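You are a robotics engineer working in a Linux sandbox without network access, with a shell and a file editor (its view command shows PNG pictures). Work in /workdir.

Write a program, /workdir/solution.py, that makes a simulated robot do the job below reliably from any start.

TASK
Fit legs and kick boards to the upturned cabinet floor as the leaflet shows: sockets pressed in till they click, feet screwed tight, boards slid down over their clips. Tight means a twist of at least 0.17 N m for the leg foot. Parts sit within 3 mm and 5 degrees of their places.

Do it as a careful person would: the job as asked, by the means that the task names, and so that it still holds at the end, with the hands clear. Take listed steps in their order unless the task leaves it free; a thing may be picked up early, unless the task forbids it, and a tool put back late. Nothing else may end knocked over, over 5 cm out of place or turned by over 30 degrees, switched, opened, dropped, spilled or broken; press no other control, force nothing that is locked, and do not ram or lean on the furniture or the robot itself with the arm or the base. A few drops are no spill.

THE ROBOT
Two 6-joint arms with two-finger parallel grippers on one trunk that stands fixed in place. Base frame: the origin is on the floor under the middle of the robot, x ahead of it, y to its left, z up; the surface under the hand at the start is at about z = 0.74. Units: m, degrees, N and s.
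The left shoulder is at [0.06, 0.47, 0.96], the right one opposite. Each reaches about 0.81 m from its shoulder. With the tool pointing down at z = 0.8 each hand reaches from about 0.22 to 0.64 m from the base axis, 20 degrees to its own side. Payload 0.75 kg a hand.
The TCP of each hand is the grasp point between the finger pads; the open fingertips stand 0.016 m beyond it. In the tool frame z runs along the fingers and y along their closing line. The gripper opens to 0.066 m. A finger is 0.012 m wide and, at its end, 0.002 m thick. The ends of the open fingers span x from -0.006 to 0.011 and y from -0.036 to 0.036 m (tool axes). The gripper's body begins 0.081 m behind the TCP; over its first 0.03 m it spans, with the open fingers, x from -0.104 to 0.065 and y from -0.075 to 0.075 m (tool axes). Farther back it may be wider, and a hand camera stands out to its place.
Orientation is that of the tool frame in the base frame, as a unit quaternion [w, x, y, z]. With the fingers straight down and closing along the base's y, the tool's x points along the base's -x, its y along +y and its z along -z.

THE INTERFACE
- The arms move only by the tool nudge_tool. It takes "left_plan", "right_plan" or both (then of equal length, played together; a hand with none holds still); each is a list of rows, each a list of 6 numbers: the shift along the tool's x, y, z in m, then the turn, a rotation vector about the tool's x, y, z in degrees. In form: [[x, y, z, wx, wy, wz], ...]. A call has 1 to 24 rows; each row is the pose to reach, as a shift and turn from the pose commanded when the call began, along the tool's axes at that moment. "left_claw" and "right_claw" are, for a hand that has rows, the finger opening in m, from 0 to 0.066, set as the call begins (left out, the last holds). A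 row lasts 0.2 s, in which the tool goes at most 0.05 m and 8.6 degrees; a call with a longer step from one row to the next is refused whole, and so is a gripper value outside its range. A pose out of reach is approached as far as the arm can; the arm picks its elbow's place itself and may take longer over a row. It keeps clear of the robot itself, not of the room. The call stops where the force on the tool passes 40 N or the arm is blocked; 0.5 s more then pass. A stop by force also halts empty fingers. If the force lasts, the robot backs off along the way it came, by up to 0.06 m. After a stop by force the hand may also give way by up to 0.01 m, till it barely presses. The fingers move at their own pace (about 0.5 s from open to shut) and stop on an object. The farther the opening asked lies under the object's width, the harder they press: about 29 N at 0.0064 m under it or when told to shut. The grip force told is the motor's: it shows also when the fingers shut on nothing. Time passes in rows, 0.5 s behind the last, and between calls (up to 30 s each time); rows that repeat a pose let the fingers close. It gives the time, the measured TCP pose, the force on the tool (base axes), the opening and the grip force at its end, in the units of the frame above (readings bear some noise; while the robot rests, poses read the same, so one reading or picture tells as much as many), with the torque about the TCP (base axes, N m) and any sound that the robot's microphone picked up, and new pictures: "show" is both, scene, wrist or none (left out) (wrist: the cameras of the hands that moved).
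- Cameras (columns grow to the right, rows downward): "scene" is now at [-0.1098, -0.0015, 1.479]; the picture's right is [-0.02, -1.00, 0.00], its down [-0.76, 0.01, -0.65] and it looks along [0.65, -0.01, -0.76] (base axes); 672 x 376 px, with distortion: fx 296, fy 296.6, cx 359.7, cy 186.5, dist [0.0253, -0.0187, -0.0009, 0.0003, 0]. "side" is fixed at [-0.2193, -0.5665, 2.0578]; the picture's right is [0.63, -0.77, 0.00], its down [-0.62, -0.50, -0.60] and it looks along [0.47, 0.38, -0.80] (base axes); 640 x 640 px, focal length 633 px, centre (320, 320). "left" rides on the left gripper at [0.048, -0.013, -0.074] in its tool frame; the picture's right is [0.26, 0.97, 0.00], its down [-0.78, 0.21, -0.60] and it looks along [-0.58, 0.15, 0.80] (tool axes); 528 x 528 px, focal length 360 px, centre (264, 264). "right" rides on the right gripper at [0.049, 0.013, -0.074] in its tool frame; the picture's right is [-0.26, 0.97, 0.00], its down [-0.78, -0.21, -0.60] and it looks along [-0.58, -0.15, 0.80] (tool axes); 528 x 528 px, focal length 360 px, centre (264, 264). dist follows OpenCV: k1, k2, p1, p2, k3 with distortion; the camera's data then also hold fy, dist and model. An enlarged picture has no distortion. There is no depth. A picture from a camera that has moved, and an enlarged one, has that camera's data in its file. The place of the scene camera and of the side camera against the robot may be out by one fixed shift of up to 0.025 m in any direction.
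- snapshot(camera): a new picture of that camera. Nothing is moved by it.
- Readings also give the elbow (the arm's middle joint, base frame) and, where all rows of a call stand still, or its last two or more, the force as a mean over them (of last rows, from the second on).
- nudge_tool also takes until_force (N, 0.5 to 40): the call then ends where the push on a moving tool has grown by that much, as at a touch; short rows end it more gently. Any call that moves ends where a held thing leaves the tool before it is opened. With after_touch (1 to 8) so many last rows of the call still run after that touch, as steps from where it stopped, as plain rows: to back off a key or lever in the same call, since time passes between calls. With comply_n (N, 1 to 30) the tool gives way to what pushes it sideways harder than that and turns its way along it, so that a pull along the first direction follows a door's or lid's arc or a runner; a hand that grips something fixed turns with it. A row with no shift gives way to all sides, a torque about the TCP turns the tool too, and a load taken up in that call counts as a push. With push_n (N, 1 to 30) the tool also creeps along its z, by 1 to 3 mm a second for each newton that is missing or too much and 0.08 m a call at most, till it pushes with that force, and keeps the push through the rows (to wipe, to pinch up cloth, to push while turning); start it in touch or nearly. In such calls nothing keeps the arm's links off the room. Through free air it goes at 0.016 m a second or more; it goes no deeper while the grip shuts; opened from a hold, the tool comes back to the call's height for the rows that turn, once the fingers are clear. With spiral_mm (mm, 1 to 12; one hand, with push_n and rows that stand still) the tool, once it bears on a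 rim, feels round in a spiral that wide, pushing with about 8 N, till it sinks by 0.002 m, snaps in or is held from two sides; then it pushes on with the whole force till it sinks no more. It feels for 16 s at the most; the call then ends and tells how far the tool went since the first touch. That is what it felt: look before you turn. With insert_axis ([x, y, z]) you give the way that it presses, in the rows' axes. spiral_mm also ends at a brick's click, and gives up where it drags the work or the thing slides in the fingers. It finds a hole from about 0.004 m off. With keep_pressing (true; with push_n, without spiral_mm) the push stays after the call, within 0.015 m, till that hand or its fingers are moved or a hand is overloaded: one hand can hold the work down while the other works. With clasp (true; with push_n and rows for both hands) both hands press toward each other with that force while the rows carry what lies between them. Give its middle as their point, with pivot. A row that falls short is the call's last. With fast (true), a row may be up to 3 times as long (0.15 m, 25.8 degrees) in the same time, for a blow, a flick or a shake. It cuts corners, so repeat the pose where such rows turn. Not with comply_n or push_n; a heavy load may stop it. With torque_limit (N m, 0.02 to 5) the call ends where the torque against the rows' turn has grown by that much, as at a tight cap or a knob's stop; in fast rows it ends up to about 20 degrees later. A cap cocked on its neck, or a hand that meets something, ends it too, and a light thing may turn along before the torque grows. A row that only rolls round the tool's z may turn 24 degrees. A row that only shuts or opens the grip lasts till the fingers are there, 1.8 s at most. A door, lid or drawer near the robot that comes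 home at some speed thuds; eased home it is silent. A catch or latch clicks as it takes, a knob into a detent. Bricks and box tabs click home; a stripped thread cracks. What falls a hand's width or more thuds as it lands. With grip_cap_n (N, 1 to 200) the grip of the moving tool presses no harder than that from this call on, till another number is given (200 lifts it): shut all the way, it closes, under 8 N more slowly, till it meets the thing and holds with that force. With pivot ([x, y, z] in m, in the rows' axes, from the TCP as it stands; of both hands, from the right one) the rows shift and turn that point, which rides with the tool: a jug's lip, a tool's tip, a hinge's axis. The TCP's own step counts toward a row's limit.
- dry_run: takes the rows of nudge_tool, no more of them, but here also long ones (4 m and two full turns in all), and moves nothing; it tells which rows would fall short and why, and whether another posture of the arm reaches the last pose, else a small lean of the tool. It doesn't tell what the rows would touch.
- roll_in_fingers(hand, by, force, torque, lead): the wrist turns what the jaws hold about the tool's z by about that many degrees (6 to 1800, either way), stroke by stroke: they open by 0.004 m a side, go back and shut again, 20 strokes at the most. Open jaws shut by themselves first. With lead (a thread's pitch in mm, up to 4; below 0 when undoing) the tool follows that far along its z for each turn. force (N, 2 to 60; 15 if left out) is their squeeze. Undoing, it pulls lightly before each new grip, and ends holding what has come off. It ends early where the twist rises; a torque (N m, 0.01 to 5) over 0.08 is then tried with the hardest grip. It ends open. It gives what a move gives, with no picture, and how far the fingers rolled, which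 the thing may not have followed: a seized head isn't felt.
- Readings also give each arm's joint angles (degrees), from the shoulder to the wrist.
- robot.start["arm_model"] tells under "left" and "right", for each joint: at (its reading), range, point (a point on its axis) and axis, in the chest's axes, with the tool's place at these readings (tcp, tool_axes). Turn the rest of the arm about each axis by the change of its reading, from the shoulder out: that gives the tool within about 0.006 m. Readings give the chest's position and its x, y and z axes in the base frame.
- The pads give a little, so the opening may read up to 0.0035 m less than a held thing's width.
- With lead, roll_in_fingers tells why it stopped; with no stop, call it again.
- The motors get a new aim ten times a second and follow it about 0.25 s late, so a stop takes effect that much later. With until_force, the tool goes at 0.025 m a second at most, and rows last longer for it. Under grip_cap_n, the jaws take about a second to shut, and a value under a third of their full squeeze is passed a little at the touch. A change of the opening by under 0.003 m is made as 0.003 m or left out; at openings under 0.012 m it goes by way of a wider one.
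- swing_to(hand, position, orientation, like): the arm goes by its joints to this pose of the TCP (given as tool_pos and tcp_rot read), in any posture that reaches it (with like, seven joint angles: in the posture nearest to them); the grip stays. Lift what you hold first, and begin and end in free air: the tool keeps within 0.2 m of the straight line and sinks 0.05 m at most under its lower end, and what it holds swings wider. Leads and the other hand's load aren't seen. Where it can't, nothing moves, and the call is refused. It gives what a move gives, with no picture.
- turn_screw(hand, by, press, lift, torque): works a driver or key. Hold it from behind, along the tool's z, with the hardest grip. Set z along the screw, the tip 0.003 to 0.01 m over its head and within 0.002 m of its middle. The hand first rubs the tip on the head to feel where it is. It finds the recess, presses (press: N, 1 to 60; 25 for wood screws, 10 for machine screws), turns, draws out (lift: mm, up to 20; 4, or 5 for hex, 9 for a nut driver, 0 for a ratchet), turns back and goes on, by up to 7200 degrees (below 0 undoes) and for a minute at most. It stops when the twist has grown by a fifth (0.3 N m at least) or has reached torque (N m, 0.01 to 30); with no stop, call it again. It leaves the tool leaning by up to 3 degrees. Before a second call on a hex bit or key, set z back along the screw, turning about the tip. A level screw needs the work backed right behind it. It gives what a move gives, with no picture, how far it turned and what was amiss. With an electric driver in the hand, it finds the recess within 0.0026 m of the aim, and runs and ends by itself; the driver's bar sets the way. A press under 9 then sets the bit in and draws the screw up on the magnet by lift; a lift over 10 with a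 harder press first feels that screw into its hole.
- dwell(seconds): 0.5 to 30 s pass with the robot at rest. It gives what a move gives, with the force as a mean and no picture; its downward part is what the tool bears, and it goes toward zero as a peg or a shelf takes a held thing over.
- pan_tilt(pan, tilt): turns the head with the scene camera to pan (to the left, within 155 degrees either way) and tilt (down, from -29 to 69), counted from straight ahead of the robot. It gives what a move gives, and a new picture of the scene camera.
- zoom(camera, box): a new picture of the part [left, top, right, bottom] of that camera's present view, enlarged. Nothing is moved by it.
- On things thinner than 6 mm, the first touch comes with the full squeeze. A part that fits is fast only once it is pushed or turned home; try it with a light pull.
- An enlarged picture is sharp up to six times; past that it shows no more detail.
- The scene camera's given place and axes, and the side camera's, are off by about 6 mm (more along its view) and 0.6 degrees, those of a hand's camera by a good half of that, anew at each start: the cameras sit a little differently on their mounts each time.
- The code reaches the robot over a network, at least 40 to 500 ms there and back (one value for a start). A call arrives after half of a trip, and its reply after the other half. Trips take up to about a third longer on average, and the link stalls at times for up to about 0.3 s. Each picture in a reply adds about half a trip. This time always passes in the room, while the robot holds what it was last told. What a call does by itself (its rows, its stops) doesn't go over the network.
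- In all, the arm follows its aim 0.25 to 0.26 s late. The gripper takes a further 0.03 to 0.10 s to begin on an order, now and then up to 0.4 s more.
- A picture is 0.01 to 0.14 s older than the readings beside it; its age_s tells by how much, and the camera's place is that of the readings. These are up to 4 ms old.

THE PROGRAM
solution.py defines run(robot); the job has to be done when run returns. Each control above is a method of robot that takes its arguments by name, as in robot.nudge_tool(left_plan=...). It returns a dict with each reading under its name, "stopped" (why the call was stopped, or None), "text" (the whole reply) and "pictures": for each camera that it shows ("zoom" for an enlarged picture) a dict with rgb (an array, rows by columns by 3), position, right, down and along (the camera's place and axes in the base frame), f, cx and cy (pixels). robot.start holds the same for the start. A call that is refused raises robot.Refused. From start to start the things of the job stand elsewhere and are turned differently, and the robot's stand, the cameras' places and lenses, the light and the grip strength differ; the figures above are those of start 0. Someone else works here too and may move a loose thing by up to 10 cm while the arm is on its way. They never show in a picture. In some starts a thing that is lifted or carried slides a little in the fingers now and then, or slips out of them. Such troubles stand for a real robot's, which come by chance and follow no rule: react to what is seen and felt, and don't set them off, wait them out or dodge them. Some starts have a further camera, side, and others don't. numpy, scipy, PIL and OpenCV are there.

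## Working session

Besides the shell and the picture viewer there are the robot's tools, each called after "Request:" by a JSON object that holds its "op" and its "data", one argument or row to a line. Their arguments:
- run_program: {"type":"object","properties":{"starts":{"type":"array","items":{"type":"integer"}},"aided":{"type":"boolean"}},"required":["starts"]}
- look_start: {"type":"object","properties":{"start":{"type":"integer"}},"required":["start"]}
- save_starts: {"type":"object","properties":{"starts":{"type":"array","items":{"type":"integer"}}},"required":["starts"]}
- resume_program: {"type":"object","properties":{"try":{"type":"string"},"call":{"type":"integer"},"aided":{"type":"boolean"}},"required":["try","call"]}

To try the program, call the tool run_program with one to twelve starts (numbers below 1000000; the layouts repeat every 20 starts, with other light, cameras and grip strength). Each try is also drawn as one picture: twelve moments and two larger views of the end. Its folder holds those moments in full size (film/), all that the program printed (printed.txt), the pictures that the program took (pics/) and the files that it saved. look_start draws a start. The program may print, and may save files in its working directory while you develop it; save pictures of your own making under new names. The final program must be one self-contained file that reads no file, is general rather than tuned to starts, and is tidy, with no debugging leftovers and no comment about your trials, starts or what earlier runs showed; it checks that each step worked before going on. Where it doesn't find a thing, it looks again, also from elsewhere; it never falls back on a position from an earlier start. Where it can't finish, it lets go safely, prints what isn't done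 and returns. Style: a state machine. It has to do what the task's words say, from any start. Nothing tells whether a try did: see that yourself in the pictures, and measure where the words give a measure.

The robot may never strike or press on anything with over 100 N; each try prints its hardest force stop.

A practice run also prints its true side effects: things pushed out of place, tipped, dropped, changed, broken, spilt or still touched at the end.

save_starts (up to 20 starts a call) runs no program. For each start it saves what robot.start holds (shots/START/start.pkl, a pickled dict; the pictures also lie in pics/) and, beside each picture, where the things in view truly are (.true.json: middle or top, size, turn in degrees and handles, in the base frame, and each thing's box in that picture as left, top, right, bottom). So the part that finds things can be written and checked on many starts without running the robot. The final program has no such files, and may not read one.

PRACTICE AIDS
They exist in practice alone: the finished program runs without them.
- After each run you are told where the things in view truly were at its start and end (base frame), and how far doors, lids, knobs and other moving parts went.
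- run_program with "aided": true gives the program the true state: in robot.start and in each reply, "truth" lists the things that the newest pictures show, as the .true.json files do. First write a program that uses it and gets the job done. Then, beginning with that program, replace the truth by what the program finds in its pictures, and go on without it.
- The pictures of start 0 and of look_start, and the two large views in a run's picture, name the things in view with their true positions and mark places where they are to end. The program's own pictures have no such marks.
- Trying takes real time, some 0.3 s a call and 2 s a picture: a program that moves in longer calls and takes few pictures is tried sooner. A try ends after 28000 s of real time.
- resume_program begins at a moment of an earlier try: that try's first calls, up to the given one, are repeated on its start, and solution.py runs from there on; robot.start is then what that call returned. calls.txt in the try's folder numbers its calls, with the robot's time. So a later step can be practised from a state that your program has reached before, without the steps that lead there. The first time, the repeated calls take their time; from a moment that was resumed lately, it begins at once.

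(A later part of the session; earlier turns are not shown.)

```bash
cd /workdir && cat src/p5_calib.py src/p6_things.py
```

```text
# ---------------------------------------------------------------- calibration

class Head:
    """The scene camera, set to look over the bench."""

    def __init__(self, robot):
        self.robot = robot
        picture = robot.pan_tilt(pan=0, tilt=52)["pictures"]["scene"]
        self.correction = np.eye(4)
        self.whole = View(picture, camera_pose(picture))

    def look(self, points):
        """An enlarged picture that takes in these points."""
        pixels = self.whole.pixels(np.asarray(points))
        size = self.whole.size
        half = np.clip((np.ptp(pixels, axis=0) / size).max(), 1 / 6, 1) * size / 2
        middle = np.clip((pixels.min(0) + pixels.max(0)) / 2, half, size - half)
        box = np.r_[middle - half, middle + half].round().astype(int).tolist()
        picture = self.robot.zoom(camera="scene", box=box)["pictures"]["zoom"]
        return View(picture, self.correction @ camera_pose(picture))

    def settle(self, given, true):
        self.correction = true @ inverse(given) @ self.correction
        self.whole.frame = true @ inverse(given) @ self.whole.frame


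def level_pose(x, y, z, angle):
    return pose((x, y, z), axis_turn(2, angle))


def sight_floor(head):
    """The head camera's pose as given, and its pose in the floor's frame."""
    for x, y in itertools.product((0.48, 0.58, 0.40), (-0.05, -0.2, 0.1)):
        view = head.look([x, y, FLOOR_Z] + CORNERS * [0.2, 0.3, 0])
        camera = find_holes(view, least=9)
        if camera is not None:
            closer = head.look(apply(view.frame @ inverse(camera), HOLES * 1.35))
            better = find_holes(closer, least=9)
            return view.frame, camera if better is None else better
    raise Trouble("the cabinet floor was not found")


def calibration_joints(arm, floor, count):
    """Well spread postures in which the hand's camera sees the floor's holes from on high."""
    random = np.random.default_rng(0)
    draws = random.uniform((-150, -60, -25, 0.22, -0.1, -0.15), (50, 28, 25, 0.42, 0.45, 0.15), (6000, 6))
    tools = np.tile(np.eye(4), (len(draws), 1, 1))
    tools[:, :3, :3] = Rotation.from_euler("ZYX", draws[:, :3] * [arm.sign, 1, 1], degrees=True).as_matrix()
    tools = tools @ TOOL_DOWN
    sight = arm.mount[:3, 3] + draws[:, 3:4] * unit(np.c_[draws[:, 5], -draws[:, 4], np.ones(len(draws))] @ arm.mount[:3, :3].T)
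    tools[:, :3, 3] = floor[:3, 3] - (tools[:, :3, :3] @ sight[..., None])[..., 0]
    joints = arm.solve(tools)
    usable = (joints[:, 2] > 36 * DEG) & (tools[:, 2, 3] > 0.92) & (abs(tools[:, 0, 3] - 0.42) < 0.2)
    usable &= unit((tools @ arm.mount)[:, :3, 3] - floor[:3, 3])[:, 2] > 0.62
    holes = apply(floor, HOLES * 1.15)
    shown = np.array([arm.view_from(tool, OPEN).clear(holes).sum() for tool in tools[usable]])
    joints = joints[usable][shown >= min(14, np.sort(shown)[-3 * count])]
    chosen, scale = [joints[0]], joints.std(0)
    while len(chosen) < count:
        spread = np.linalg.norm((joints[:, None] - chosen) / scale, axis=-1).min(1)
        chosen.append(joints[spread.argmax()])
    return sorted(chosen, key=lambda one: one[5])


def fit_calibration(arms, sights, floor):
    """Set each arm's joint offsets and camera mount; give the floor's pose and the misfit."""
    def misfits(values):
        floor = level_pose(values[0], values[1], FLOOR_Z, values[2])
        out = [0.3 * (values[:2] - rough[:2, 3]) / 0.03]
        for arm, own in zip(arms, values[3:].reshape(-1, 17)):
            arm.offsets, arm.mount = own[:6], arm.given_mount @ step_pose(own[6:12])
            arm.base = pose(arm.shoulder) @ step_pose(np.r_[own[12:], 0]) @ pose(-arm.shoulder)
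            out.append(0.3 * own / np.repeat([0.05, 0.003, 0.006, 0.003, 0.0015, 0.003], [6, 3, 3, 2, 1, 2]))
            if sights[arm.side]:
                joints, cameras = map(np.array, zip(*sights[arm.side]))
                steps = pose_step(inverse(floor @ cameras) @ arm.tool_at(joints) @ arm.mount)
                out.append((steps / np.repeat([MM, DEG / 3], 3)).ravel())
        return np.concatenate(out)

    rough = floor
    start = np.r_[floor[:2, 3], heading(floor), np.zeros(17 * len(arms))]
    values = least_squares(misfits, start, x_scale=0.01, loss="soft_l1").x
    return level_pose(values[0], values[1], FLOOR_Z, values[2]), np.sqrt(np.mean(misfits(values) ** 2))


def calibrate(head, arms, count=12):
    """Calibrate both arms and the head on the floor's holes; give the floor's pose."""
    given, camera = sight_floor(head)
    floor, sights = given @ inverse(camera), {arm.side: [] for arm in arms}
    for arm in arms:
        unread = []
        for joints in calibration_joints(arm, floor, count):
            arm.follow([joints] * 3, claw=OPEN)
            view = arm.look()
            unread.append((arm.joints, view))
            for joints, view in unread[::-1]:
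                view.frame = arm.tool_at(joints) @ arm.mount
                seen = find_holes(view, least=10)
                if seen is not None:
                    sights[arm.side].append((joints, seen))
                    unread = [one for one in unread if one[1] is not view]
                    floor, misfit = fit_calibration(arms, sights, floor)
        arm.follow([arm.rest])
        if len(sights[arm.side]) < 5:
            raise Trouble(f"the {arm.side} hand's camera did not make out the floor's holes")
    head.settle(given, floor @ camera)
    head.sights, head.misfit = sights, misfit
    return floor
# ---------------------------------------------------------------- things

def resting(shape, down):
    """A shape's pose when it lies at the origin on the face that looks this way."""
    planes = ConvexHull(shape.corners).equations
    plane = planes[(planes[:, :3] @ down).argmax()]
    frame = pose(rotation=Rotation.align_vectors(-UP, plane[:3])[0].as_matrix())
    return shift(*-(frame[:2, :3] @ shape.middle), -plane[3]) @ frame


@dataclass(eq=False)
class Kind:
    """A sort of thing: its tint is a span of brightness and one of warmth, both against the bench's."""
    name: str
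    shape: Shape
    count: int
    tint: tuple
    downs: tuple = ()
    twins: tuple = (np.eye(4),)
    metal: bool = False

    def __post_init__(self):
        shape = self.shape
        self.rests = [resting(shape, down) for down in ((0, 0, -1), *self.downs)]
        points = np.random.default_rng(0).uniform(shape.low, shape.high, (3000, 3))
        self.filling = points[shape.distance(points) < -0.8 * MM][:90]

    def span(self, rest):
        """The turn in degrees after which a part that rests in this way looks the same again."""
        return 360 / len([twin for twin in self.twins if np.allclose(twin[:3, :3] @ rest[2, :3], rest[2, :3])])

    def upright(self, frame):
        return any((frame @ twin)[2, 2] > 0.95 for twin in self.twins)

    def marks(self, frame):
        """Points of a thing in this pose that show its tint; bright metal shows it on top only."""
        points = apply(frame, self.filling)
        if self.metal and abs(frame[2, 2]) > 0.9:
            points[:, 2] = apply(frame, self.shape.corners)[:, 2].max()
        return points


def turns(count):
    return tuple(turn("z", 360 * k / count) for k in range(count))


def flipped(shape, axis):
    return pose(UP * shape.high[2]) @ step_pose(np.r_[0, 0, 0, np.pi * unit(np.array(axis, float))])


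WOOD, WALNUT = (-0.6, 0.7, 0.09, 0.5), (-1.7, -0.3, 0.1, 0.52)
BOARD_DOWNS = (0, -1, 0), (0, 1, 0), (0, 0, 1)
SOCKETS = Kind("socket", SOCKET, 4, (-4, -0.65, -0.5, -0.02), ((1, 0, 0.26), (0, 0, 1)), turns(4))
POSTS = Kind("post", POST, 4, (-1.5, -0.2, -0.45, -0.08), ((1, 0, 0), (0, 0, 1)), turns(4))
CLIPS = Kind("clip", CLIP, 4, (-1.6, 0.5, 0.55, 3), ((0, 1, 0), (-1, 0, 0)), (np.eye(4), flipped(CLIP, (1, 0, 0))))
FEET = Kind("foot", FOOT, 4, (-4, 1, -0.5, -0.09), ((1, 0, -0.54), (0, 0, 1)), turns(16))
LONG_BOARDS = Kind("long board", LONG_BOARD, 1, WALNUT, BOARD_DOWNS)
SHORT_BOARDS = Kind("short board", SHORT_BOARD, 1, WALNUT, BOARD_DOWNS)
TRIMS = Kind("corner trim", TRIM, 1, (-0.8, 0.3, -0.45, -0.11), ((-1, 0, 0), (1, 0, 0), (1, 1, 0)),
             (np.eye(4), flipped(TRIM, (1, 1, 0))), metal=True)
STRIPS = Kind("strip", STRIP, 1, WOOD, (), turns(2))
RACKS = Kind("rack", RACK, 1, WOOD, (), turns(2))
PANELS = Kind("floor", PANEL, 1, WOOD)
CARDS = Kind("leaflet", CARD, 1, WOOD)
BOARDS = LONG_BOARDS, SHORT_BOARDS
PARTS = *BOARDS, POSTS, FEET, SOCKETS, CLIPS, TRIMS
POCKET = 8 * MM
BENCH = np.array([[-0.232, -0.67], [0.42, 0.67]])


@dataclass(eq=False)
class Thing:
    kind: Kind
    frame: np.ndarray
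    seat: np.ndarray = None
    score: float = 1.0

    @property
    def middle(self):
        return apply(self.frame, self.kind.shape.middle[None])[0]

    @property
    def corners(self):
        return apply(self.frame, self.kind.shape.corners)

    def distance(self, points):
        return self.kind.shape.distance(apply(inverse(self.frame), points))

    def covers(self, points, margin=0.0):
        """Whether points lie over this thing's base."""
        local, shape = apply(inverse(self.frame), points)[..., :2], self.kind.shape
        return ((local > shape.low[:2] - margin) & (local < shape.high[:2] + margin)).all(-1)


def screens(things, around=None, margin=1.5 * MM):
    """These things as what may hide another; with a thing given, only its neighbours."""
    return [(thing.kind.shape, thing.frame, margin) for thing in things if around is None or thing is not around
            and np.linalg.norm(thing.middle - around.middle) < thing.kind.shape.radius + around.kind.shape.radius + 0.1]


class Finder:
    """Finds things in one view by their tints and their edges."""

    def __init__(self, view, world):
        self.view, self.world = view, world
        self.shrink = max(1, round(1.2 * MM * view.focal / (view.eye[2] - BENCH_Z)))
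        ticks = [np.arange(*span, 4 * MM) for span in world.bench.T]
        self.grid = np.stack(np.meshgrid(*ticks, [BENCH_Z]), -1).reshape(-1, 3)
        self.grid = self.grid[view.shows(view.pixels(self.grid))]
        small = cv2.resize(view.shades, None, fx=1 / self.shrink, fy=1 / self.shrink, interpolation=cv2.INTER_AREA)
        pixels = (np.moveaxis(np.indices(small.shape[:2])[::-1], 0, -1) + 0.5) * self.shrink - 0.5
        ground = view.on_level(pixels, BENCH_Z)[..., :2]
        self.unseen = ((ground < world.bench[0]) | (ground > world.bench[1])).any(-1).astype(np.uint8)
        self.unseen[[0, -1]] = self.unseen[:, [0, -1]] = 1
        for hulls, frame, margin in view.screens:
            self.paint(self.unseen, hulls, frame, 2 * margin)
        small = small - self.bench_shade(small)
        self.brightness, self.warmth = small.mean(2), small[..., 0] - small[..., 2]

    def bench_shade(self, small):
        """The bench's own colour at each pixel, as a smooth surface."""
        y, x = np.indices(small.shape[:2]) / max(small.shape) - 0.5
        terms = np.dstack([x ** i * y ** j for i in range(4) for j in range(4 - i)]).astype(np.float32)
        bare = self.grid[self.sample(self.hidden(self.world.things), self.grid) == 0][::5]
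        if len(bare) < 100:
            return np.median(small, (0, 1))
        known, shades = self.sample(terms, bare), self.sample(small, bare)
        level = np.median(shades, 0)
        misses = shades - level
        for width in (0.3, 0.15, 0.1, 0.07):
            weighted = known.T * np.exp(-(misses.mean(1) / width) ** 2 - (misses.std(1) / 0.04) ** 2)
            factors = np.linalg.solve(weighted @ known + 0.02 * np.eye(known.shape[1]), weighted @ (shades - level))
            misses = shades - level - known @ factors
        return level + terms @ factors

    def pixels(self, points):
        return (self.view.pixels(points) + 0.5) / self.shrink - 0.5

    def sample(self, image, points):
        x, y = np.moveaxis(np.clip(self.pixels(points).round(), 0, np.array(image.shape[1::-1]) - 1).astype(int), -1, 0)
        return image[y, x]

    def paint(self, mask, hulls, frame, margin):
        for cloud in hulls.clouds:
            cloud = apply(frame, cloud)
            depth = ((cloud - self.view.eye) @ self.view.frame[:3, 2]).clip(0.02)
            outline = cv2.convexHull(self.pixels(cloud).clip(-5000, 5000).round().astype(np.int32))
            cv2.fillConvexPoly(mask, outline, 1)
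            cv2.polylines(mask, [outline], True, 1, 1 + int(2 * margin * self.view.focal / depth.mean() / self.shrink))

    def hidden(self, things):
        """The pixels that are off the bench, or taken up by the hand or by these things."""
        mask = self.unseen.copy()
        for thing in things:
            self.paint(mask, thing.kind.shape, thing.frame, 1.5 * MM)
        return mask

    @functools.cache
    def tinted(self, tint):
        """For each pixel, from 1 where it has this tint to -1."""
        return np.clip(np.minimum.reduce([(self.brightness - tint[0]) / 0.1, (tint[1] - self.brightness) / 0.1,
                                          (self.warmth - tint[2]) / 0.04, (tint[3] - self.warmth) / 0.04]), -1, 1)

    def evidence(self, kind, but=None):
        """The kind's tint; where a known thing shows, nothing counts against it, nor for it if they look alike."""
        things = self.world.all(CARDS, *PARTS) if kind in PARTS else self.world.things
        things = [thing for thing in things if thing is not but]
        alike = [thing for thing in things if max(thing.kind.tint[2], kind.tint[2]) < min(thing.kind.tint[3], kind.tint[3])]
        tint = self.tinted(kind.tint)
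        return np.where(self.hidden(things), 0.7 * np.maximum(tint, 0) * (1 - self.hidden(alike)), tint)

    def guesses(self, kind, rest, evidence, count):
        """The likeliest rough poses of a kind that rests in this way."""
        shape = kind.shape
        places = self.grid + UP * self.world.support(kind, self.grid)[:, None]
        near = cv2.dilate(cv2.blur(evidence, (3, 3)), np.ones((17, 17), np.uint8))
        places = places[self.sample(near, places + UP * kind.marks(rest)[:, 2].mean()) > 0.3]
        for card in self.world.all(CARDS):
            local = apply(inverse(card.frame), places)
            places = places[(local[:, 0] < -5 * MM) | (abs(local[:, 1]) > CARD.high[1])]
        reach = np.linalg.norm(apply(rest, shape.corners)[:, :2], axis=1).max()
        span = kind.span(rest)
        angles = np.linspace(0, span, round(span * DEG * reach / (6 * MM)), endpoint=False)
        cells = np.unique((places[:, :2] // 0.12) @ [1, 100], return_inverse=True)[1]
        fills, groups = [], []
        for k, angle in enumerate(angles):
            points = kind.marks(turn("z", angle) @ rest)
            fill = self.sample(evidence, places[:, None] + points[:10]).mean(1)
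            fill[fill > -0.1] = self.sample(evidence, places[fill > -0.1, None] + points[10:]).mean(1)
            fills.append(fill)
            groups += [(fill[cells == cell].max(), k, cell) for cell in np.unique(cells[fill > 0.1])]
        rows = []
        for best, k, cell in sorted(groups)[-200:]:
            chosen = (cells == cell) & (fills[k] > max(0.1, best - 0.45))
            centre = places[chosen].mean(0)
            guess = Thing(kind, pose(centre) @ turn("z", angles[k]) @ rest)
            others = screens(self.world.all(*PARTS), guess)
            edges = edge_scores(self.view, shape, guess.frame, places[chosen] - centre, 3 * MM, others)
            rows += list(np.c_[edges * (1 + fills[k][chosen]), np.full(len(edges), angles[k]), places[chosen]])
        rows = np.reshape(rows, (-1, 5))
        while count and len(rows):
            _, angle, *place = rows[rows[:, 0].argmax()]
            yield pose(place) @ turn("z", angle) @ rest, 2 * MM / reach / DEG
            alike = abs((rows[:, 1] - angle + span / 2) % span - span / 2) < 50
            rows, count = rows[~alike | (np.linalg.norm(rows[:, 2:] - place, axis=1) > 0.016)], count - 1

    def rate(self, thing, evidence=None):
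        """Score how well a thing shows at its place; give how much of it is in sight, and the edges it explains."""
        shape, others = thing.kind.shape, screens(self.world.things, thing)
        trace = Trace(self.view, shape, thing.frame, 1.5 * MM, others)
        thing.score = 0.0
        if len(trace.index) < 12:
            return 0.0, 0.0
        weights, trust = trace.pull(thing.frame, 0.5 * MM)[1], np.where(trace.contour, 1.0, 0.5)
        evidence = self.evidence(thing.kind, thing) if evidence is None else evidence
        votes = self.sample(evidence, thing.kind.marks(thing.frame))
        tint = np.clip(0.4 + votes.sum() / (abs(votes).sum() + 12), 0, 1)
        thing.score = tint * np.average(weights, weights=trust) * min(1.0, 0.5 + trace.sight)
        return trace.sight, (tint * weights - 0.3) @ trust * shape.spacing

    def candidates(self, kind, lying):
        evidence = self.evidence(kind).astype(np.float32)
        count = 4 + self.world.missing(kind) * (4 if kind in (CLIPS, TRIMS) else 1)
        upright = [kind.rests[0]] + [shift(z=POCKET) @ kind.rests[0]] * (kind in BOARDS)
        for rest in upright + kind.rests[1:] * lying:
            for frame, angle in self.guesses(kind, rest, evidence, count):
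                thing = Thing(kind, frame)
                others = screens(self.world.things, thing)
                frame = search_shape(kind.shape, frame, [self.view], 6.1 * MM, (-angle, 0, angle), others, 1.5 * MM)[0]
                thing.frame = fit_shape(kind.shape, frame, [self.view], blurs=(1.5, 0.8, 0.5), others=others)[0]
                yield self.rate(thing, evidence)[1] * (1.15 if rest[2, 2] > 0.9 else 1), thing

    def add(self, kinds, least, lying=False):
        """Put the best suited things of these kinds into the world, up to their numbers."""
        found = [one for kind in kinds if self.world.missing(kind) for one in self.candidates(kind, lying)]
        for _, thing in sorted(found, key=lambda one: -one[0]):
            if self.world.missing(thing.kind) and not self.world.overlaps(thing):
                self.rate(thing)
                if thing.score > least:
                    self.world.things.append(thing)

    def add_card(self):
        shifts = disc(0.16, 3 * MM)
        shifts = shifts[abs(shifts[:, 0]) < 0.05]
        frames = [self.world.floor @ shift(0.265, 0, BENCH_Z - FLOOR_Z) @ turn("z", angle) @ turn("y", 25)
                  for angle in range(-15, 16)]
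        scores = np.array([edge_scores(self.view, CARD, frame, shifts, 3 * MM) for frame in frames])
        which, where = np.unravel_index(scores.argmax(), scores.shape)
        self.world.things.append(Thing(CARDS, pose(shifts[where]) @ frames[which]))

    def complete(self):
        """Look for all that is missing: first for what shows clearly, then for the rest."""
        if self.world.missing(CARDS):
            self.add_card()
        self.add((STRIPS,), 0.06)
        self.add(BOARDS, 0.35, lying=True)
        self.add((RACKS,), 0.15)
        for least, lying in ((0.58, False), (0.45, True), (0.33, True)):
            self.add(PARTS, least, lying)
        self.add((STRIPS, RACKS), 0.15)


class World:
    """What is known to be on the bench."""

    def __init__(self, floor):
        self.panel = Thing(PANELS, floor)
        self.things, self.held, self.bench = [self.panel], [], BENCH + floor[:2, 3]

    @property
    def floor(self):
        return self.panel.frame

    def all(self, *kinds):
        return [thing for thing in self.things if thing.kind in kinds]

    def missing(self, kind):
        return kind.count - len(self.all(kind))

    def support(self, kind, points):
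        """How far above the bench a thing of this kind stands at these points."""
        heights = np.zeros(len(points))
        for holder, kinds, height in ((PANELS, PARTS, FLOOR_Z - BENCH_Z), (STRIPS, (FEET,), POCKET)):
            for thing in self.all(holder) if kind in kinds else ():
                heights[thing.covers(points)] = height
        return heights

    def overlaps(self, thing):
        points = apply(thing.frame, thing.kind.filling)
        rivals = self.all(*PARTS) if thing.kind in PARTS else self.things
        return any((other.distance(points) < 3 * MM).mean() > 0.08 for other in rivals if other is not thing)
```

```bash
cd /workdir && cat src/p7_plan.py plan.py
```

```text
# ---------------------------------------------------------------- planning

PAD = np.array([2.5, 0.0, 8.0]) * MM
HOVER = 0.05
NEVER = 1e3
REGRIP = 4.0
X, Y = np.eye(3)[:2]

# Where a kind can be pinched: point and width in millimetres, closing line, and extra cost.
# Only the pinches that cost less than 1 are good enough for fitting.
PINCHES = {
    SOCKETS: [((0, 0, 29), 41.2, Y, 0), ((11, 0, 32), 41.2, Y, 1.2), ((-11, 0, 32), 41.2, Y, 1.2), ((0, 0, 13.5), 54, Y, 2)],
    POSTS: [((0, 0, 58), 30, Y, 0), ((0, 0, 70), 30, Y, 0.5), ((0, 0, 40), 30, Y, 1), ((0, 0, 18), 30, Y, 1.2),
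            ((6, 0, 73), 30, Y, 1.5), ((-6, 0, 73), 30, Y, 1.5)],
    CLIPS: [((0, 0, 10.5), 38, Y, 0), ((8, 0, 10.5), 54, X, 0.7), ((11, 0, 9), 38, Y, 1.2), ((-11, 0, 9), 38, Y, 1.2)],
    FEET: [((0, 0, 32), 48.2, Y, 0), ((0, 0, 12), 20, Y, 2)],
    TRIMS: [((3.3, 9.6, 85), 27.8, X, 0), ((9.6, 3.3, 85), 27.8, Y, 0), ((3.3, 9.6, 60), 27.8, X, 1), ((9.6, 3.3, 60), 27.8, Y, 1)],
    **{kind: [((0, -8, 70), 16, Y, 0), ((0, -8, 78), 16, Y, 0.4), ((-25, -8, 72), 16, Y, 1.5), ((25, -8, 72), 16, Y, 1.5),
              ((0, -8, 20), 16, Y, 2)] for kind in BOARDS}}


@dataclass(eq=False)
class Seat:
    """A part's place in the floor's frame, how deep it goes in, and how far short of home it is let go."""
    kind: Kind
    frame: np.ndarray
    depth: float
    short: float = 0.0


def on_leg(kind, leg, bottom, depth, angle=0):
    return Seat(kind, pose(LEGS[leg] + bottom * MM * UP) @ turn("z", angle), depth * MM)


STEPS = (
    [on_leg(SOCKETS, leg, -11, 11) for leg in (3, 2, 0, 1)],
    [on_leg(POSTS, leg, 5, 24) for leg in (3, 2, 0, 1)],
    [on_leg(CLIPS, leg, 29, 56, 180) for leg in (0, 1)],
    [on_leg(CLIPS, 2, 29, 56, -90), on_leg(CLIPS, 1, 43, 42, -90)],
    [on_leg(FEET, leg, 59, 26) for leg in (3, 2, 0, 1)],
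    [Seat(LONG_BOARDS, shift(-100.8 * MM, 15 * MM) @ turn("z", -90), 43 * MM)],
    [Seat(SHORT_BOARDS, shift(7.5 * MM, -120.8 * MM), 57 * MM)],
    [Seat(TRIMS, shift(-108.8 * MM, -128.8 * MM), 90 * MM, 16 * MM)])


def skin(corners, spacing):
    """Points spread over a convex solid's surface."""
    shares = np.random.default_rng(0).dirichlet([0.4] * 3, 300)
    points = np.concatenate([corners, *(shares @ corners[face] for face in ConvexHull(corners).simplices)])
    return points[np.unique(points // spacing, axis=0, return_index=True)[1]]


@functools.cache
def hand_skin(sign):
    """Points on a shut hand, and the way each moves as it opens."""
    parts = [(skin(corners, spacing * MM), side) for side in (-1, 1) for corners, spacing in zip(finger(side, 0), (6, 15))]
    parts += [(skin(corners, 19 * MM), 0) for corners in hand_body(sign)]
    return np.concatenate([points for points, _ in parts]), np.concatenate([np.full(len(points), side) for points, side in parts])


def hand_points(sign, tools, openings):
    points, sides = hand_skin(sign)
    points = points + np.multiply.outer(np.multiply.outer(np.broadcast_to(openings, len(tools)), sides / 2), Y)
    return apply(tools, points)


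def tilt_of(tools):
    return np.arccos(np.clip(-tools[..., 2, 2], -1, 1)) / DEG


def raised(tools, heights):
    out = np.array(tools)
    out[..., 2, 3] += heights
    return out


def backed(tools, distance):
    """Tool poses drawn back, half upward and half along the fingers."""
    out = np.array(tools)
    out[..., :3, 3] += distance * unit(UP - tools[..., :3, 2])
    return out


@functools.cache
def grips_of(kind):
    """The tool's poses in a part's frame, with the width and the cost of each grip."""
    both_ways = not any(np.allclose(twin, turn("z", 180)) for twin in kind.twins)
    rows = [(pose(np.array(point) * MM) @ turn("z", 90 * line[0] + flip) @ turn("y", angle) @ TOOL_DOWN @ pose(-PAD), width * MM, cost)
            for point, width, line, cost in PINCHES[kind] for flip in (0, 180)[:1 + both_ways]
            for angle in np.r_[-70:71:5, 80:281:10]]
    tools, widths, costs = map(np.array, zip(*rows))
    gaps = kind.shape.distance(hand_points(1, tools, widths + 2 * MM)) - np.where(hand_skin(1)[1], 0, 5 * MM)
    free = gaps.min(1) > 0
    return tools[free], widths[free], costs[free]


def opening_for(width):
    return np.minimum(width + 14 * MM, OPEN)


def strain(arm, tools):
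    """How awkward these tool poses are for an arm."""
    joints = arm.solve(tools) / DEG
    near_limits = np.stack([(joints[..., 1] - 58) / 7, (40 - joints[..., 2]) / 13, (24 - joints[..., 4]) / 10,
                            (joints[..., 4] - 108) / 10, (abs(joints[..., 3]) - 100) / 50, (abs(joints[..., 5]) - 145) / 20])
    cost = (np.maximum(near_limits, 0) ** 2).sum(0) + (tilt_of(tools) / 45) ** 2 + (joints[..., 5] / 250) ** 2
    return np.nan_to_num(cost, nan=NEVER)


def clearance(world, points, ignore=(), mates=(), most=20 * MM):
    """For each set of points (sets, points, 3), its least distance from the bench and the things on it."""
    gaps = np.minimum(points[..., 2].min(1) - BENCH_Z + 5 * MM, most)
    things = [(thing, thing.corners) for thing in world.things if thing not in ignore]
    for tall in (False, True):
        group = [(thing, corners) for thing, corners in things if (thing.kind is CARDS) == tall]
        owners, which = np.nonzero(points[..., 2] < max([corners[:, 2].max() for _, corners in group], default=0) + most)
        low = points[owners, which]
        for thing, corners in group:
            near = np.flatnonzero(abs(low[:, 1] - thing.middle[1]) < np.ptp(corners[:, 1]) / 2 + 2 * most)
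            near = near[((low[near] > corners.min(0) - most) & (low[near] < corners.max(0) + most)).all(1)]
            np.minimum.at(gaps, owners[near], thing.distance(low[near]) + 6 * MM * (thing in mates))
    return gaps


def arm_clearance(world, arm, tools, openings, ignore=(), mates=(), most=20 * MM):
    """The same for a hand and its forearm."""
    gaps = []
    for k in range(0, len(tools), 1000):
        some = tools[k:k + 1000]
        links = chain(arm.shoulder, np.nan_to_num(arm.solve(some)))[1]
        forearm = links[:, 3:4] + (links[:, 2:3] - links[:, 3:4]) * np.linspace(0, 0.7, 12)[:, None] - 0.04 * UP
        hand = hand_points(arm.sign, some, np.broadcast_to(openings, len(tools))[k:k + 1000])
        hand[:, hand_skin(arm.sign)[1] == 0, 2] -= 5 * MM
        gaps.append(clearance(world, np.concatenate([hand, forearm], 1), ignore, mates, most))
    return np.concatenate(gaps or [[]])


def reach_costs(world, arm, stations, openings, ignore=(), mates=()):
    """The cost of working at the first of these tool poses and passing through the others."""
    costs = strain(arm, stations[0])
    openings = np.broadcast_to(openings, costs.shape)
    for tools in stations[1:]:
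        fine = costs < NEVER
        costs[fine] = np.maximum(costs[fine], strain(arm, tools[fine]))
    gaps = np.full(len(costs), 20 * MM)
    for tools in stations:
        fine = (costs < NEVER) & (gaps > 2 * MM)
        gaps[fine] = np.minimum(gaps[fine], arm_clearance(world, arm, tools[fine], openings[fine], ignore, mates))
    return np.where(gaps > 2 * MM, costs + (np.maximum(11 * MM - gaps, 0) / (4.5 * MM)) ** 2, NEVER)


@dataclass
class Pick:
    cost: float
    thing: Thing
    arm: Arm
    grip: np.ndarray
    width: float
    opening: float


class Routes:
    """The cheapest ways to bring parts of one kind to a seat, if need be by setting them down in between."""

    def __init__(self, world, arms, seat):
        self.world, self.arms, self.seat, self.kind = world, arms, seat, seat.kind
        self.grips, self.widths, self.extra = grips_of(self.kind)
        self.twins = np.array(self.kind.twins)
        self.spots, self.onward = np.zeros((0, 4, 4)), np.zeros(0)
        exact = self.extra < 1
        self.values = np.full((len(arms), len(self.grips)), NEVER)
        for values, arm in zip(self.values, arms):
            values[exact] = self.fitting_costs(arm, self.grips[exact], self.widths[exact]).min(0)

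    def fitting_costs(self, arm, grips, widths):
        """For each twin of the seat and each grip, the cost of fitting the part."""
        home = self.world.floor @ self.seat.frame
        tools = (home @ self.twins[:, None] @ grips).reshape(-1, 4, 4)
        low = raised(tools, self.seat.short)
        mates = [thing for thing in self.world.things if thing.seat is not None and thing.distance(
            apply(home, self.kind.shape.points)).min() < 6 * MM] + [self.world.panel]
        stations = [low, raised(tools, self.seat.depth + 0.015), raised(low, 0.015), raised(low, 0.035)]
        costs = reach_costs(self.world, arm, stations, np.tile(widths + 8 * MM, len(self.twins)), self.world.held, mates)
        return np.where(tilt_of(tools) < 68, 1.5 * costs, NEVER).reshape(len(self.twins), -1)

    def table_costs(self, arm, frames, grips, openings, ignore, thorough=True):
        """For parts that rest in these poses, the cost of each twin of each grip."""
        tools = frames[:, None, None] @ self.twins[:, None] @ grips
        costs, steep = np.full(tools.shape[:3], NEVER), tilt_of(tools) < 76
        tools = tools[steep]
        stations = [tools] + [backed(tools, 0.3 * HOVER), backed(tools, HOVER), raised(tools, 0.03)] * thorough
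        costs[steep] = reach_costs(self.world, arm, stations, np.broadcast_to(openings, steep.shape)[steep], ignore, [self.world.panel])
        return costs

    def free_spots(self, rests, ignore, count=36):
        """Poses in which a part can be set down with room around it."""
        world, shape = self.world, self.kind.shape
        ticks = [np.arange(low + 0.03, high - 0.03, 0.012) for low, high in world.bench.T]
        places = np.stack(np.meshgrid(*ticks, [BENCH_Z]), -1).reshape(-1, 3)
        places = places[world.panel.covers(places, -0.028) | ~world.panel.covers(places, 0.03)]
        places += UP * world.support(self.kind, places)[:, None]
        room = np.minimum.reduce([thing.distance(places + 0.01 * UP) for thing in world.things[1:] if thing not in ignore])
        merit = np.minimum(room, 0.08) - 0.2 * np.linalg.norm(places[:, :2] - (0.32, 0), axis=1)
        merit[(room < 0.032) | (places[:, 0] > 0.62)] = -np.inf
        spots = []
        while count and merit.max() > -np.inf:
            place, count = places[merit.argmax()], count - 1
            merit[np.linalg.norm(places - place, axis=1) < 0.05] = -np.inf
            spots += [pose(place) @ turn("z", angle) @ rest for rest in rests
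                      for angle in np.arange(0, self.kind.span(rest) - 8, 15)]
        spots = np.reshape(spots, (-1, 4, 4))
        points = apply(spots, shape.points[::max(1, len(shape.points) // 150)])
        on_panel = world.panel.covers(points)
        sound = ((points[..., :2] > world.bench[0]) & (points[..., :2] < world.bench[1])).all((1, 2))
        sound &= on_panel.all(1) | ~world.panel.covers(points, 8 * MM).any(1)
        points[..., 2] += 0.015
        return spots[sound & (clearance(world, points, (*ignore, world.panel)) > 0.014)]

    def add_detours(self, rests, ignore):
        """Work out, backward from the seat, what it costs to go on from each free spot."""
        self.spots = self.free_spots(rests, ignore)
        usual = np.flatnonzero((self.extra < 1) | (len(rests) > 1))
        costs = np.array([self.table_costs(arm, self.spots, self.grips[usual], opening_for(self.widths[usual]), ignore, False).min(1)
                          for arm in self.arms]) + self.extra[usual]
        for _ in range(3):
            self.onward = REGRIP + (0.5 * costs + self.values[:, None, usual]).min((0, 2))
            self.values[:, usual] = np.minimum(self.values[:, usual], (0.5 * costs + self.onward[:, None]).min(1, initial=NEVER))

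    def set_down(self, arm, grip, width, ignore):
        """The cost of going on by way of a free spot, and the part's pose there."""
        order = np.argsort(self.onward)
        order = order[self.onward[order] < NEVER / 3]
        costs = self.table_costs(arm, self.spots[order], grip[None], min(width + 10 * MM, OPEN), ignore)[..., 0]
        costs = 0.5 * costs + self.onward[order, None]
        if not costs.size or costs.min() > NEVER / 3:
            return NEVER, None
        spot, twin = np.unravel_index(costs.argmin(), costs.shape)
        return costs.min(), self.spots[order[spot]] @ self.twins[twin]

    def picks(self, thing, skew=0, ignore=()):
        """The ways to take a thing up; a skewed grip lets the part turn in the closing fingers."""
        frame = spun(thing.frame, thing.middle, turn("z", skew))
        widths = self.widths * (1 + 0.7 * abs(np.sin(skew * DEG)))
        for values, arm in zip(self.values, self.arms):
            for openings, tight in ((opening_for(widths), 0), (np.minimum(widths + 8 * MM, OPEN), 1)):
                costs = self.table_costs(arm, frame[None], self.grips, openings, (thing, *ignore))[0]
                for k in np.flatnonzero((costs.min(0) < NEVER) & (openings - widths > 6 * MM)):
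                    grip = inverse(thing.frame) @ frame @ self.twins[costs[:, k].argmin()] @ self.grips[k]
                    cost = costs[:, k].min() + self.extra[k] + tight + (skew / 13) ** 2
                    yield Pick(cost, thing, arm, grip, self.widths[k], openings[k]), k, NEVER if skew else values[k]

    def best_pick(self, things, shunned=lambda pick: 0):
        """The first move of the cheapest way for any of these things; None if there is none."""
        direct = [(pick.cost + shunned(pick) + value, pick) for thing in things for pick, _, value in self.picks(thing)]
        best = min(direct, key=lambda one: one[0], default=(NEVER, None))
        if best[0] > REGRIP + 3:
            upright = [thing for thing in things if self.kind.upright(thing.frame)]
            self.add_detours(self.kind.rests[:1] if upright else self.kind.rests, things if len(things) == 1 else ())
            for skews in ((0,), (-12, 12, -22, 22, -32, 32)):
                picks = [(pick.cost + shunned(pick), pick, k) for thing in upright or things
                         for skew in skews if best[0] > 2 * REGRIP + 3 for pick, k, _ in self.picks(thing, skew)] if skews[0] else [
                    (pick.cost + shunned(pick), pick, k) for thing in upright or things for pick, k, _ in self.picks(thing)]
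                for cost, pick, k in sorted(picks, key=lambda one: one[0])[:60]:
                    if cost + self.onward.min(initial=NEVER) < best[0]:
                        cost += self.set_down(pick.arm, self.grips[k], pick.width, (pick.thing,))[0]
                        best = min(best, (cost, pick), key=lambda one: one[0])
        if best[0] < NEVER / 3:
            best[1].cost = best[0]
            return best[1]
        return None
from det import *
class Fake:
    start=pickle.load(open('/workdir/shots/0/start.pkl','rb'))
def arms_of(c):
    out=[]
    for d in c['arms']:
        a=Arm(Fake,d['side']); a.__dict__.update(d); out.append(a)
    return out
def job(s):
    V,c=L(s); W=world(s,c); arms=arms_of(c); t0=time.time(); out=[]; n=0
    for step in STEPS:
        for seat in step:
            note=''
            for tries in range(4):
                R=Routes(W,arms,seat); loose=[t for t in W.all(seat.kind) if t.seat is None]
                p=R.best_pick(loose)
                if p is None: note+=' FAIL'+('(seat)' if R.values.min()>=NEVER else str([tuple((t.middle[:2]*1e3).astype(int).tolist()) for t in loose])); th=loose[0]; break
                th=p.thing; grips=R.twins[:,None]@R.grips; g=grips.reshape(-1,4,4); g=g[np.abs(g-p.grip).sum((1,2)).argmin()]; skew=gap(g,p.grip)[1]/DEG
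                if skew>1: g=min((turn_@p.grip for turn_ in [inverse(th.frame)@spun(th.frame,th.middle,turn('z',k)) for k in(-12,12,-22,22,-32,32)]),key=lambda x:np.abs(grips.reshape(-1,4,4)-x).sum((1,2)).min())
                W.held=[th]; k=np.abs(grips-g).sum((2,3)).min(0).argmin(); fit=R.fitting_costs(p.arm,g[None],np.array([p.width])).min() if R.extra[k]<1 and skew<1 else NEVER
                cost,spot=R.set_down(p.arm,g,p.width,(th,)); W.held=[]; n+=1
                tl=tilt_of(th.frame@p.grip)
                if fit<=cost:
                    if note or p.cost>5: note+=f' {p.arm.side[0]}{tl:.0f}>{fit:.0f}'
                    break
                note+=f' {p.arm.side[0]}{tl:.0f}{"s" if skew>1 else ""}c{p.cost:.0f}'; th.frame=spot
            th.frame=W.floor@seat.frame; th.seat=seat
            if note: out.append(f'{seat.kind.name[:2]}{step.index(seat)}:{note}')
    print(s,f'{time.time()-t0:.0f}s n={n}',' |'.join(out),flush=True)
if __name__=='__main__':
    for s in map(int,sys.argv[1:]): job(s)
```

```bash
cd /workdir && cat build.py dev_rec.py xlib.py dv.py det.py par.sh exp13.py exp12.py exp11.py tools.py
```

```text
"""python3 build.py            -> solution.py (final)
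   python3 build.py exp.py ... -> solution.py with recorder and the extra files
   python3 build.py lib        -> lib.py (for offline work)"""
import glob, sys
text = '\n\n'.join(open(f).read().strip('\n') + '\n' for f in sorted(glob.glob('/workdir/src/p*.py')))
open('/workdir/lib.py', 'w').write(text)
if sys.argv[1:] != ['lib']:
    if sys.argv[1:]:
        text += ''.join('\n\n' + open(f).read() for f in ['/workdir/dev_rec.py'] + sys.argv[1:])
    compile(text, 'solution.py', 'exec')
    open('/workdir/solution.py', 'w').write(text)
import pickle as _pk, time as _tm, traceback as _tb
np.set_printoptions(precision=2, suppress=True, linewidth=170)
class Recorder:
    def __init__(s, robot):
        s._r = robot; s.start = robot.start; s.Refused = robot.Refused; s.log = []; s.tag = ''; s.t0 = _tm.time(); s.truth = {}; s.out = open('o.txt', 'w')
    def __getattr__(s, name):
        f = getattr(s._r, name)
        def call(**k):
            r = f(**k)
            s.log.append(dict(name=name, tag=s.tag, args=k, reply=r))
            return r
        return call
    def say(s, *a):
        print(f'[{len(s.log)}]', *a, file=s.out, flush=True)
    def save(s, **more):
        _pk.dump(dict(start=s.start, log=s.log, **more), open('log.pkl', 'wb'))
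def startup(robot):
    arms = [Arm(robot, 'left'), Arm(robot, 'right')]
    for a in arms: a.swing(a.rest)
    head = Head(robot); floor = calibrate(head, arms)
    robot.say('floor', floor[:3, 3] * 1e3, heading(floor) / DEG, 'misfit', head.misfit, [len(v) for v in head.sights.values()], [a.offsets / DEG for a in arms], [pose_step(inverse(a.given_mount) @ a.mount) * 1e3 for a in arms])
    return arms, head, floor
KIND={'leg socket':(SOCKET,0),'leg post':(POST,0),'kick board clip':(CLIP,270),'leg foot':(FOOT,0),'corner trim':(TRIM,90),'long kick board':(LONG_BOARD,0),'short kick board':(SHORT_BOARD,0)}
def true_pose(t):
    S,k=KIND[t['name']]; return S,level_pose(*t['centre'],(t['yaw']+k)*DEG)@pose(-S.middle)
def overlay(v,items,others=()):
    I=np.clip((v.rgb/255.)**.7*255,0,255).astype(np.uint8)
    for shape,frame in items:
        i,p,s,c=shape.outline(apply(inverse(frame),v.eye[None])[0]); w=apply(frame,p); ok=v.clear(w,others)
        for q,cc in zip(v.pixels(w[ok]),c[ok]): cv2.circle(I,tuple((q*16).astype(int)),14,(0,255,0) if cc else (255,0,255),-1,cv2.LINE_AA,4)
    return I
def shot(robot,v,items,others=()):
    cv2.imwrite(f'v{len(robot.log):04d}.jpg',overlay(v,items,others)[...,::-1])
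def mmdeg(T): return pose_step(T)*np.repeat([1e3,1/DEG],3)
def extra(r): return [l for l in r['text'].split('\n') if not l.startswith(('left','right','chest','head','time'))]
def grip_pose(point, yaw, tilt): return pose(np.array(point) * MM) @ turn('z', yaw) @ turn('y', -tilt) @ TOOL_DOWN
def look_at(a, points, margin=.012):
    v = a.view_from(a.tool, a.opening); p = v.pixels(points); m = margin * v.focal / np.linalg.norm(points.mean(0) - v.eye)
    half = np.clip(np.ptp(p, axis=0).max() / 2 + m, 44, 264); c = np.clip((p.min(0) + p.max(0)) / 2, half, 528 - half)
    return a.look(np.r_[c - half, c + half].round().astype(int).tolist())
def pick(robot, a, S, f, G, width=OPEN):
    hover = shift(z=.045) @ f @ G
    a.follow([a.solve(shift(z=.08) @ hover)], claw=width); a.follow(a.line(hover, .03)); a.trim(a.solve(hover), 2 * MM, 1)
    v = look_at(a, apply(f, S.corners)); g, s = search_shape(S, f, [v], .008); g, sh = fit_shape(S, g, [v], blurs=(1, .5, .3)); shot(robot, v, [(S, g)])
    robot.say('seen', mmdeg(inverse(f) @ g), round(s, 2), round(sh, 2))
    a.follow(a.line(g @ G, .012)); e = a.trim(a.solve(g @ G), 1.2 * MM, 4); robot.say('at grasp', mmdeg(inverse(g @ G) @ a.tool))
    held = inverse(a.tool) @ g; a.send([a.aim] * 4, claw=0); robot.say('shut', a.opening, a.grip, mmdeg(inverse(g @ G) @ a.tool), extra(a.last))
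    a.follow(a.line(shift(z=.04) @ a.tool, .015)); return in_hand(robot, a, S, held)
def in_hand(robot, a, S, held, others=()):
    v = look_at(a, apply(a.tool @ held, S.corners)); f = a.tool @ held
    g, s = search_shape(S, f, [v], .004, others=others); g, sh = fit_shape(S, g, [v], FREE, (1.5, 1, .5, .3, .2), others); shot(robot, v, [(S, g)])
    robot.say('in hand', mmdeg(inverse(f) @ g), round(sh, 2)); return inverse(a.tool) @ g
def press(a, tool, newtons, rows=3, moment=(0, 0, 0), side=(0, 0, 0)):
    q = a.solve(tool); a.send([q + a.lead(q, a.sense) + a.yield_to(q, -newtons * UP + side, tool[:3, 3], np.array(moment))] * rows)
from lib import *
import pickle
from tools import grid
np.set_printoptions(precision=2, suppress=True, linewidth=170)
def load(run):
    D=pickle.load(open(f'/workdir/runs/{run}/views.pkl','rb')); out=[]
    for d in D['views']:
        v=View(d,d['frame']); v.d=d; v.tag=d['tag']; out.append(v)
    return out,D['cal']
def fingers(v,m=1.0*MM):
    if 'gap' in v.d and v.tag!='hand': v.screens=[(Hulls(finger(1,v.d['gap'])+finger(-1,v.d['gap'])),v.d['tool'],m)]
def draw(v,items,k=1,others=()):
    I=cv2.resize(np.clip((v.rgb/255.)**.7*255,0,255).astype(np.uint8),None,fx=k,fy=k,interpolation=cv2.INTER_CUBIC)
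    for shape,frame in items:
        i,p,s,c=shape.outline(apply(inverse(frame),v.eye[None])[0]); w=apply(frame,p); ok=v.clear(w,others)
        for q,cc in zip(v.pixels(w[ok]),c[ok]): cv2.circle(I,tuple((((q+.5)*k-.5)*16).astype(int)),16,(0,255,0) if cc else (255,0,255),-1,cv2.LINE_AA,4)
    return I
KIND={'leg socket':(SOCKET,0),'leg post':(POST,0),'kick board clip':(CLIP,270),'leg foot':(FOOT,0),'corner trim':(TRIM,90),'long kick board':(LONG_BOARD,0),'short kick board':(SHORT_BOARD,0)}
def true_pose(t):
    S,k=KIND[t['name']]; return S,level_pose(*t['centre'],(t['yaw']+k)*DEG)@pose(-S.middle)
import glob, json
def L(s): return load(glob.glob(f'/workdir/runs/01[67]_start{s}')[0].split('/')[-1])
def truth(s):
    th={}
    for f in glob.glob(f'/workdir/shots/{s}/pics/*.true.json'):
        for t in json.load(open(f))['things']: th[(t['name'],tuple(t['centre']))]=t
    return list(th.values())
from dv import *
import sys,time
def mosaic(V,c):
    lens=dict(rgb=np.zeros((800,2300,3),np.uint8),f=1000.,cx=1150.,cy=430.); m=View(lens,c['whole'])
    K=lambda v:np.array([[v.focal,0,v.centre[0]],[0,v.focal,v.centre[1]],[0,0,1]])
    for v in V:
        if v.tag=='tile': cv2.warpPerspective(v.rgb,K(m)@m.frame[:3,:3].T@v.frame[:3,:3]@np.linalg.inv(K(v)),(2300,800),m.rgb,cv2.INTER_LINEAR,cv2.BORDER_TRANSPARENT)
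    return m
def survey(s):
    V,c=L(s); m=mosaic(V,c); W=World(c['floor']); F=Finder(m,W); F.complete()
    return W,m,F
KINDS={k.name:k for k in PARTS+(STRIPS,RACKS,PANELS,CARDS)}
def world(s,c):
    T=pickle.load(open(f'/workdir/tmp/world{s}.pkl','rb')); W=World(c['floor']); W.things+=[Thing(KINDS[n],f) for n,f in T[1:]]; return W
if __name__=='__main__':
  for s in map(int,sys.argv[1:]):
    t0=time.time(); W,m,F=survey(s); T=truth(s); out=[]
    for th in W.things[2:]:
        same=[true_pose(t)[1] for t in T if KIND[t['name']][0] is th.kind.shape]; e=''
        if same and th.kind is not FEET:
            d,a=min(((np.linalg.norm(apply(f,th.kind.shape.middle[None])[0]-th.middle)/MM,min(gap(f@w,th.frame)[1] for w in th.kind.twins)/DEG) for f in same))
            if d>11 or a>4: e=f'!!{d:.0f}mm{a:.0f}d'
        if e or th.score<.58 or th.frame[2,2]<.99: out.append(f'{th.kind.name[:2]}{th.score*100:.0f}{e}'+('' if th.frame[2,2]>.99 else 'L'))
    print(s,f'{time.time()-t0:.0f}s',' '.join(out),'MISSING',[k.name for k in PARTS+(STRIPS,RACKS) if W.missing(k)],flush=True)
    cv2.imwrite(f'tmp/det{s}.jpg',draw(m,[(t.kind.shape,t.frame) for t in W.things])[...,::-1])
    pickle.dump([(t.kind.name,t.frame) for t in W.things],open(f'tmp/world{s}.pkl','wb'))
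#!/bin/bash
# par.sh script.py args... : runs the script on two halves of the args
export OMP_NUM_THREADS=1 OPENBLAS_NUM_THREADS=1
s=$1; shift; a=(); b=(); i=0
for x in "$@"; do if (( i % 2 )); then b+=($x); else a+=($x); fi; i=$((i+1)); done
python3 $s "${a[@]}" > tmp/o1 2>&1 & python3 $s "${b[@]}" > tmp/o2 2>&1; wait; cat tmp/o1 tmp/o2
def keep(views, tag, v, **more):
    views.append(dict(tag=tag, rgb=v.rgb, frame=v.frame, f=v.focal, cx=v.centre[0] + .5, cy=v.centre[1] + .5, **more))
def arm_state(a): return {k: getattr(a, k) for k in ('shoulder', 'offsets', 'base', 'mount', 'given_mount', 'side')}
def run(robot):
    robot = Recorder(robot); views = []; cal = None
    try:
        arms, head, floor = startup(robot); cal = dict(floor=floor, arms=[arm_state(a) for a in arms], whole=head.whole.frame, correction=head.correction)
        for x0, x1 in ((.22, .56), (.5, .88)):
            for y in (.48, .16, -.16, -.48):
                keep(views, 'tile', head.look([[x, y + dy, z] for x in (x0, x1) for dy in (-.21, .21) for z in (.74, .83)]))
        keep(views, 'leaf', head.look(np.array([[.76, floor[1, 3] - .2, .74], [.86, floor[1, 3] + .2, 1.0]])))
        for a in arms:
            for x, y, yaw, tilt in ((.5, .25, -30, 0), (.5, .5, 0, 0), (.3, .42, 0, -25)):
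                T = shift(x, y * a.sign, 1.02) @ turn('z', yaw * a.sign) @ turn('y', -tilt) @ TOOL_DOWN
                a.follow([a.solve(T)] * 2); keep(views, 'over', a.look(), tool=a.tool, gap=a.opening)
            a.follow([a.rest])
    except Exception:
        print(_tb.format_exc()[-300:])
    _pk.dump(dict(views=views, cal=cal), open('views.pkl', 'wb'))
def run(robot):
    robot=Recorder(robot)
    a=Arm(robot,'left'); b=Arm(robot,'right'); b.swing(b.rest)
    try:
      for T in (shift(.42,.13,.93)@TOOL_DOWN, shift(.58,.12,.93)@turn('y',-32)@TOOL_DOWN, shift(.42,-.04,.93)@turn('z',-90)@turn('y',-28)@TOOL_DOWN):
        q=a.solve(T); d=a.solve(shift(z=.01)@T)-q; robot.say('posture',q/DEG,'up10',d/DEG)
        for mode in('vert','slow','all','allslow'):
            a.swing(a.solve(shift(z=.02)@T)); corr=np.zeros(6); E=[]
            sense=np.where(d>0,-1.,1.)
            for k in range(9):
                if mode in('vert','slow'):
                    s=np.where(abs(d)>.15*DEG,sense,0); top=q+d*.8
                    aims=[top+a.lead(q,-s)]*2+[q+d*h+a.lead(q,s) for h in((.4,0,0) if mode=='vert' else(.75,.6,.45,.3,.15,0,0))]
                else:
                    back=-sense*np.maximum(abs(d)*.8,np.array([.3,.4,.7,.7,.7,.8])*DEG)
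                    aims=[q+back+a.lead(q,-sense)]*2+[q+back*h+a.lead(q,sense) for h in((.5,0,0) if mode=='all' else(.8,.6,.4,.2,0,0))]
                a.send([x+corr for x in aims]); E.append(mmdeg(pose(-T[:3,3])@a.tool@inverse(pose(rotation=T[:3,:3]))))
                if k>=2: corr+=(q-a.joints)*(1 if k==2 else .6)
            E=np.array(E); robot.say(mode); robot.say('  x',E[:,0]); robot.say('  y',E[:,1]); robot.say('  rz',E[:,5],'z rms',E[3:,2].std().round(2),'tilt',E[3:,3:5].std().round(2))
    except Exception:
        print(_tb.format_exc()[-700:])
    robot.save()
def run(robot):
    robot = Recorder(robot)
    try:
        (a, b), head, floor = startup(robot)
        f = level_pose(.335, .252, .74, -4 * DEG); held = pick(robot, a, SOCKET, f, grip_pose((0, 0, 34), 0, 0))
        seat = floor @ pose(LEGS[0]) @ shift(z=-.011)
        a.follow([a.solve(shift(z=.04) @ seat @ inverse(held))])
        def err(): return mmdeg(inverse(seat) @ a.tool @ held)
        for dx, dy in ((0, 0), (1.5, 0), (0, -2), (3, 0)):
            T = shift(dx * MM, dy * MM, .015) @ seat @ inverse(held)
            a.follow(a.line(T, .008)); n = len(robot.log); a.trim(a.solve(T), .4 * MM, 8); robot.say('TRY', dx, dy, 'hover', err(), len(robot.log) - n)
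            held = in_hand(robot, a, SOCKET, held)
            a.follow(a.line(shift(z=-.005) @ T, .002)); robot.say('  down', err(), a.force)
            for F in (2, 4, 6):
                press(a, shift(z=-.005) @ T, F); robot.say('  press', F, err(), a.force, extra(a.last))
            if dx == 3: break
            a.follow(a.line(shift(z=.012) @ T, .005))
        in_hand(robot, a, SOCKET, held)
        r = robot.nudge_tool(left_plan=[[0] * 6] * 3, push_n=20, spiral_mm=4); a.read(r); robot.say('spiral', err(), a.force, r['time_s'], r['stopped'], extra(r))
        held = in_hand(robot, a, SOCKET, held); robot.say(err())
        r = robot.nudge_tool(left_plan=[[0] * 6] * 3, left_claw=.066); a.read(r); robot.say('open', err(), a.force, extra(r))
        a.swing(a.solve(shift(z=.06) @ a.tool)); v = head.look(apply(seat, SOCKET.corners)); shot(robot, v, [(SOCKET, seat)])
    except Exception:
        print(_tb.format_exc()[-700:])
    robot.save()
import numpy as np, cv2, json, sys
from PIL import Image
def grid(files, cols, out, scale=1.0):
    ims=[np.array(Image.open(f).convert('RGB')) if isinstance(f,str) else f for f in files]
    ims=[cv2.resize(i,None,fx=scale,fy=scale,interpolation=cv2.INTER_CUBIC if scale>1 else cv2.INTER_AREA) if scale!=1 else i for i in ims]
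    h=max(i.shape[0] for i in ims); w=max(i.shape[1] for i in ims)
    rows=(len(ims)+cols-1)//cols
    G=np.zeros((rows*h,cols*w,3),np.uint8)
    for k,i in enumerate(ims):
        G[(k//cols)*h:(k//cols)*h+i.shape[0],(k%cols)*w:(k%cols)*w+i.shape[1]]=i
    Image.fromarray(G).save(out)
if __name__=='__main__':
    grid(sys.argv[4:],int(sys.argv[1]),sys.argv[3],float(sys.argv[2]))
```

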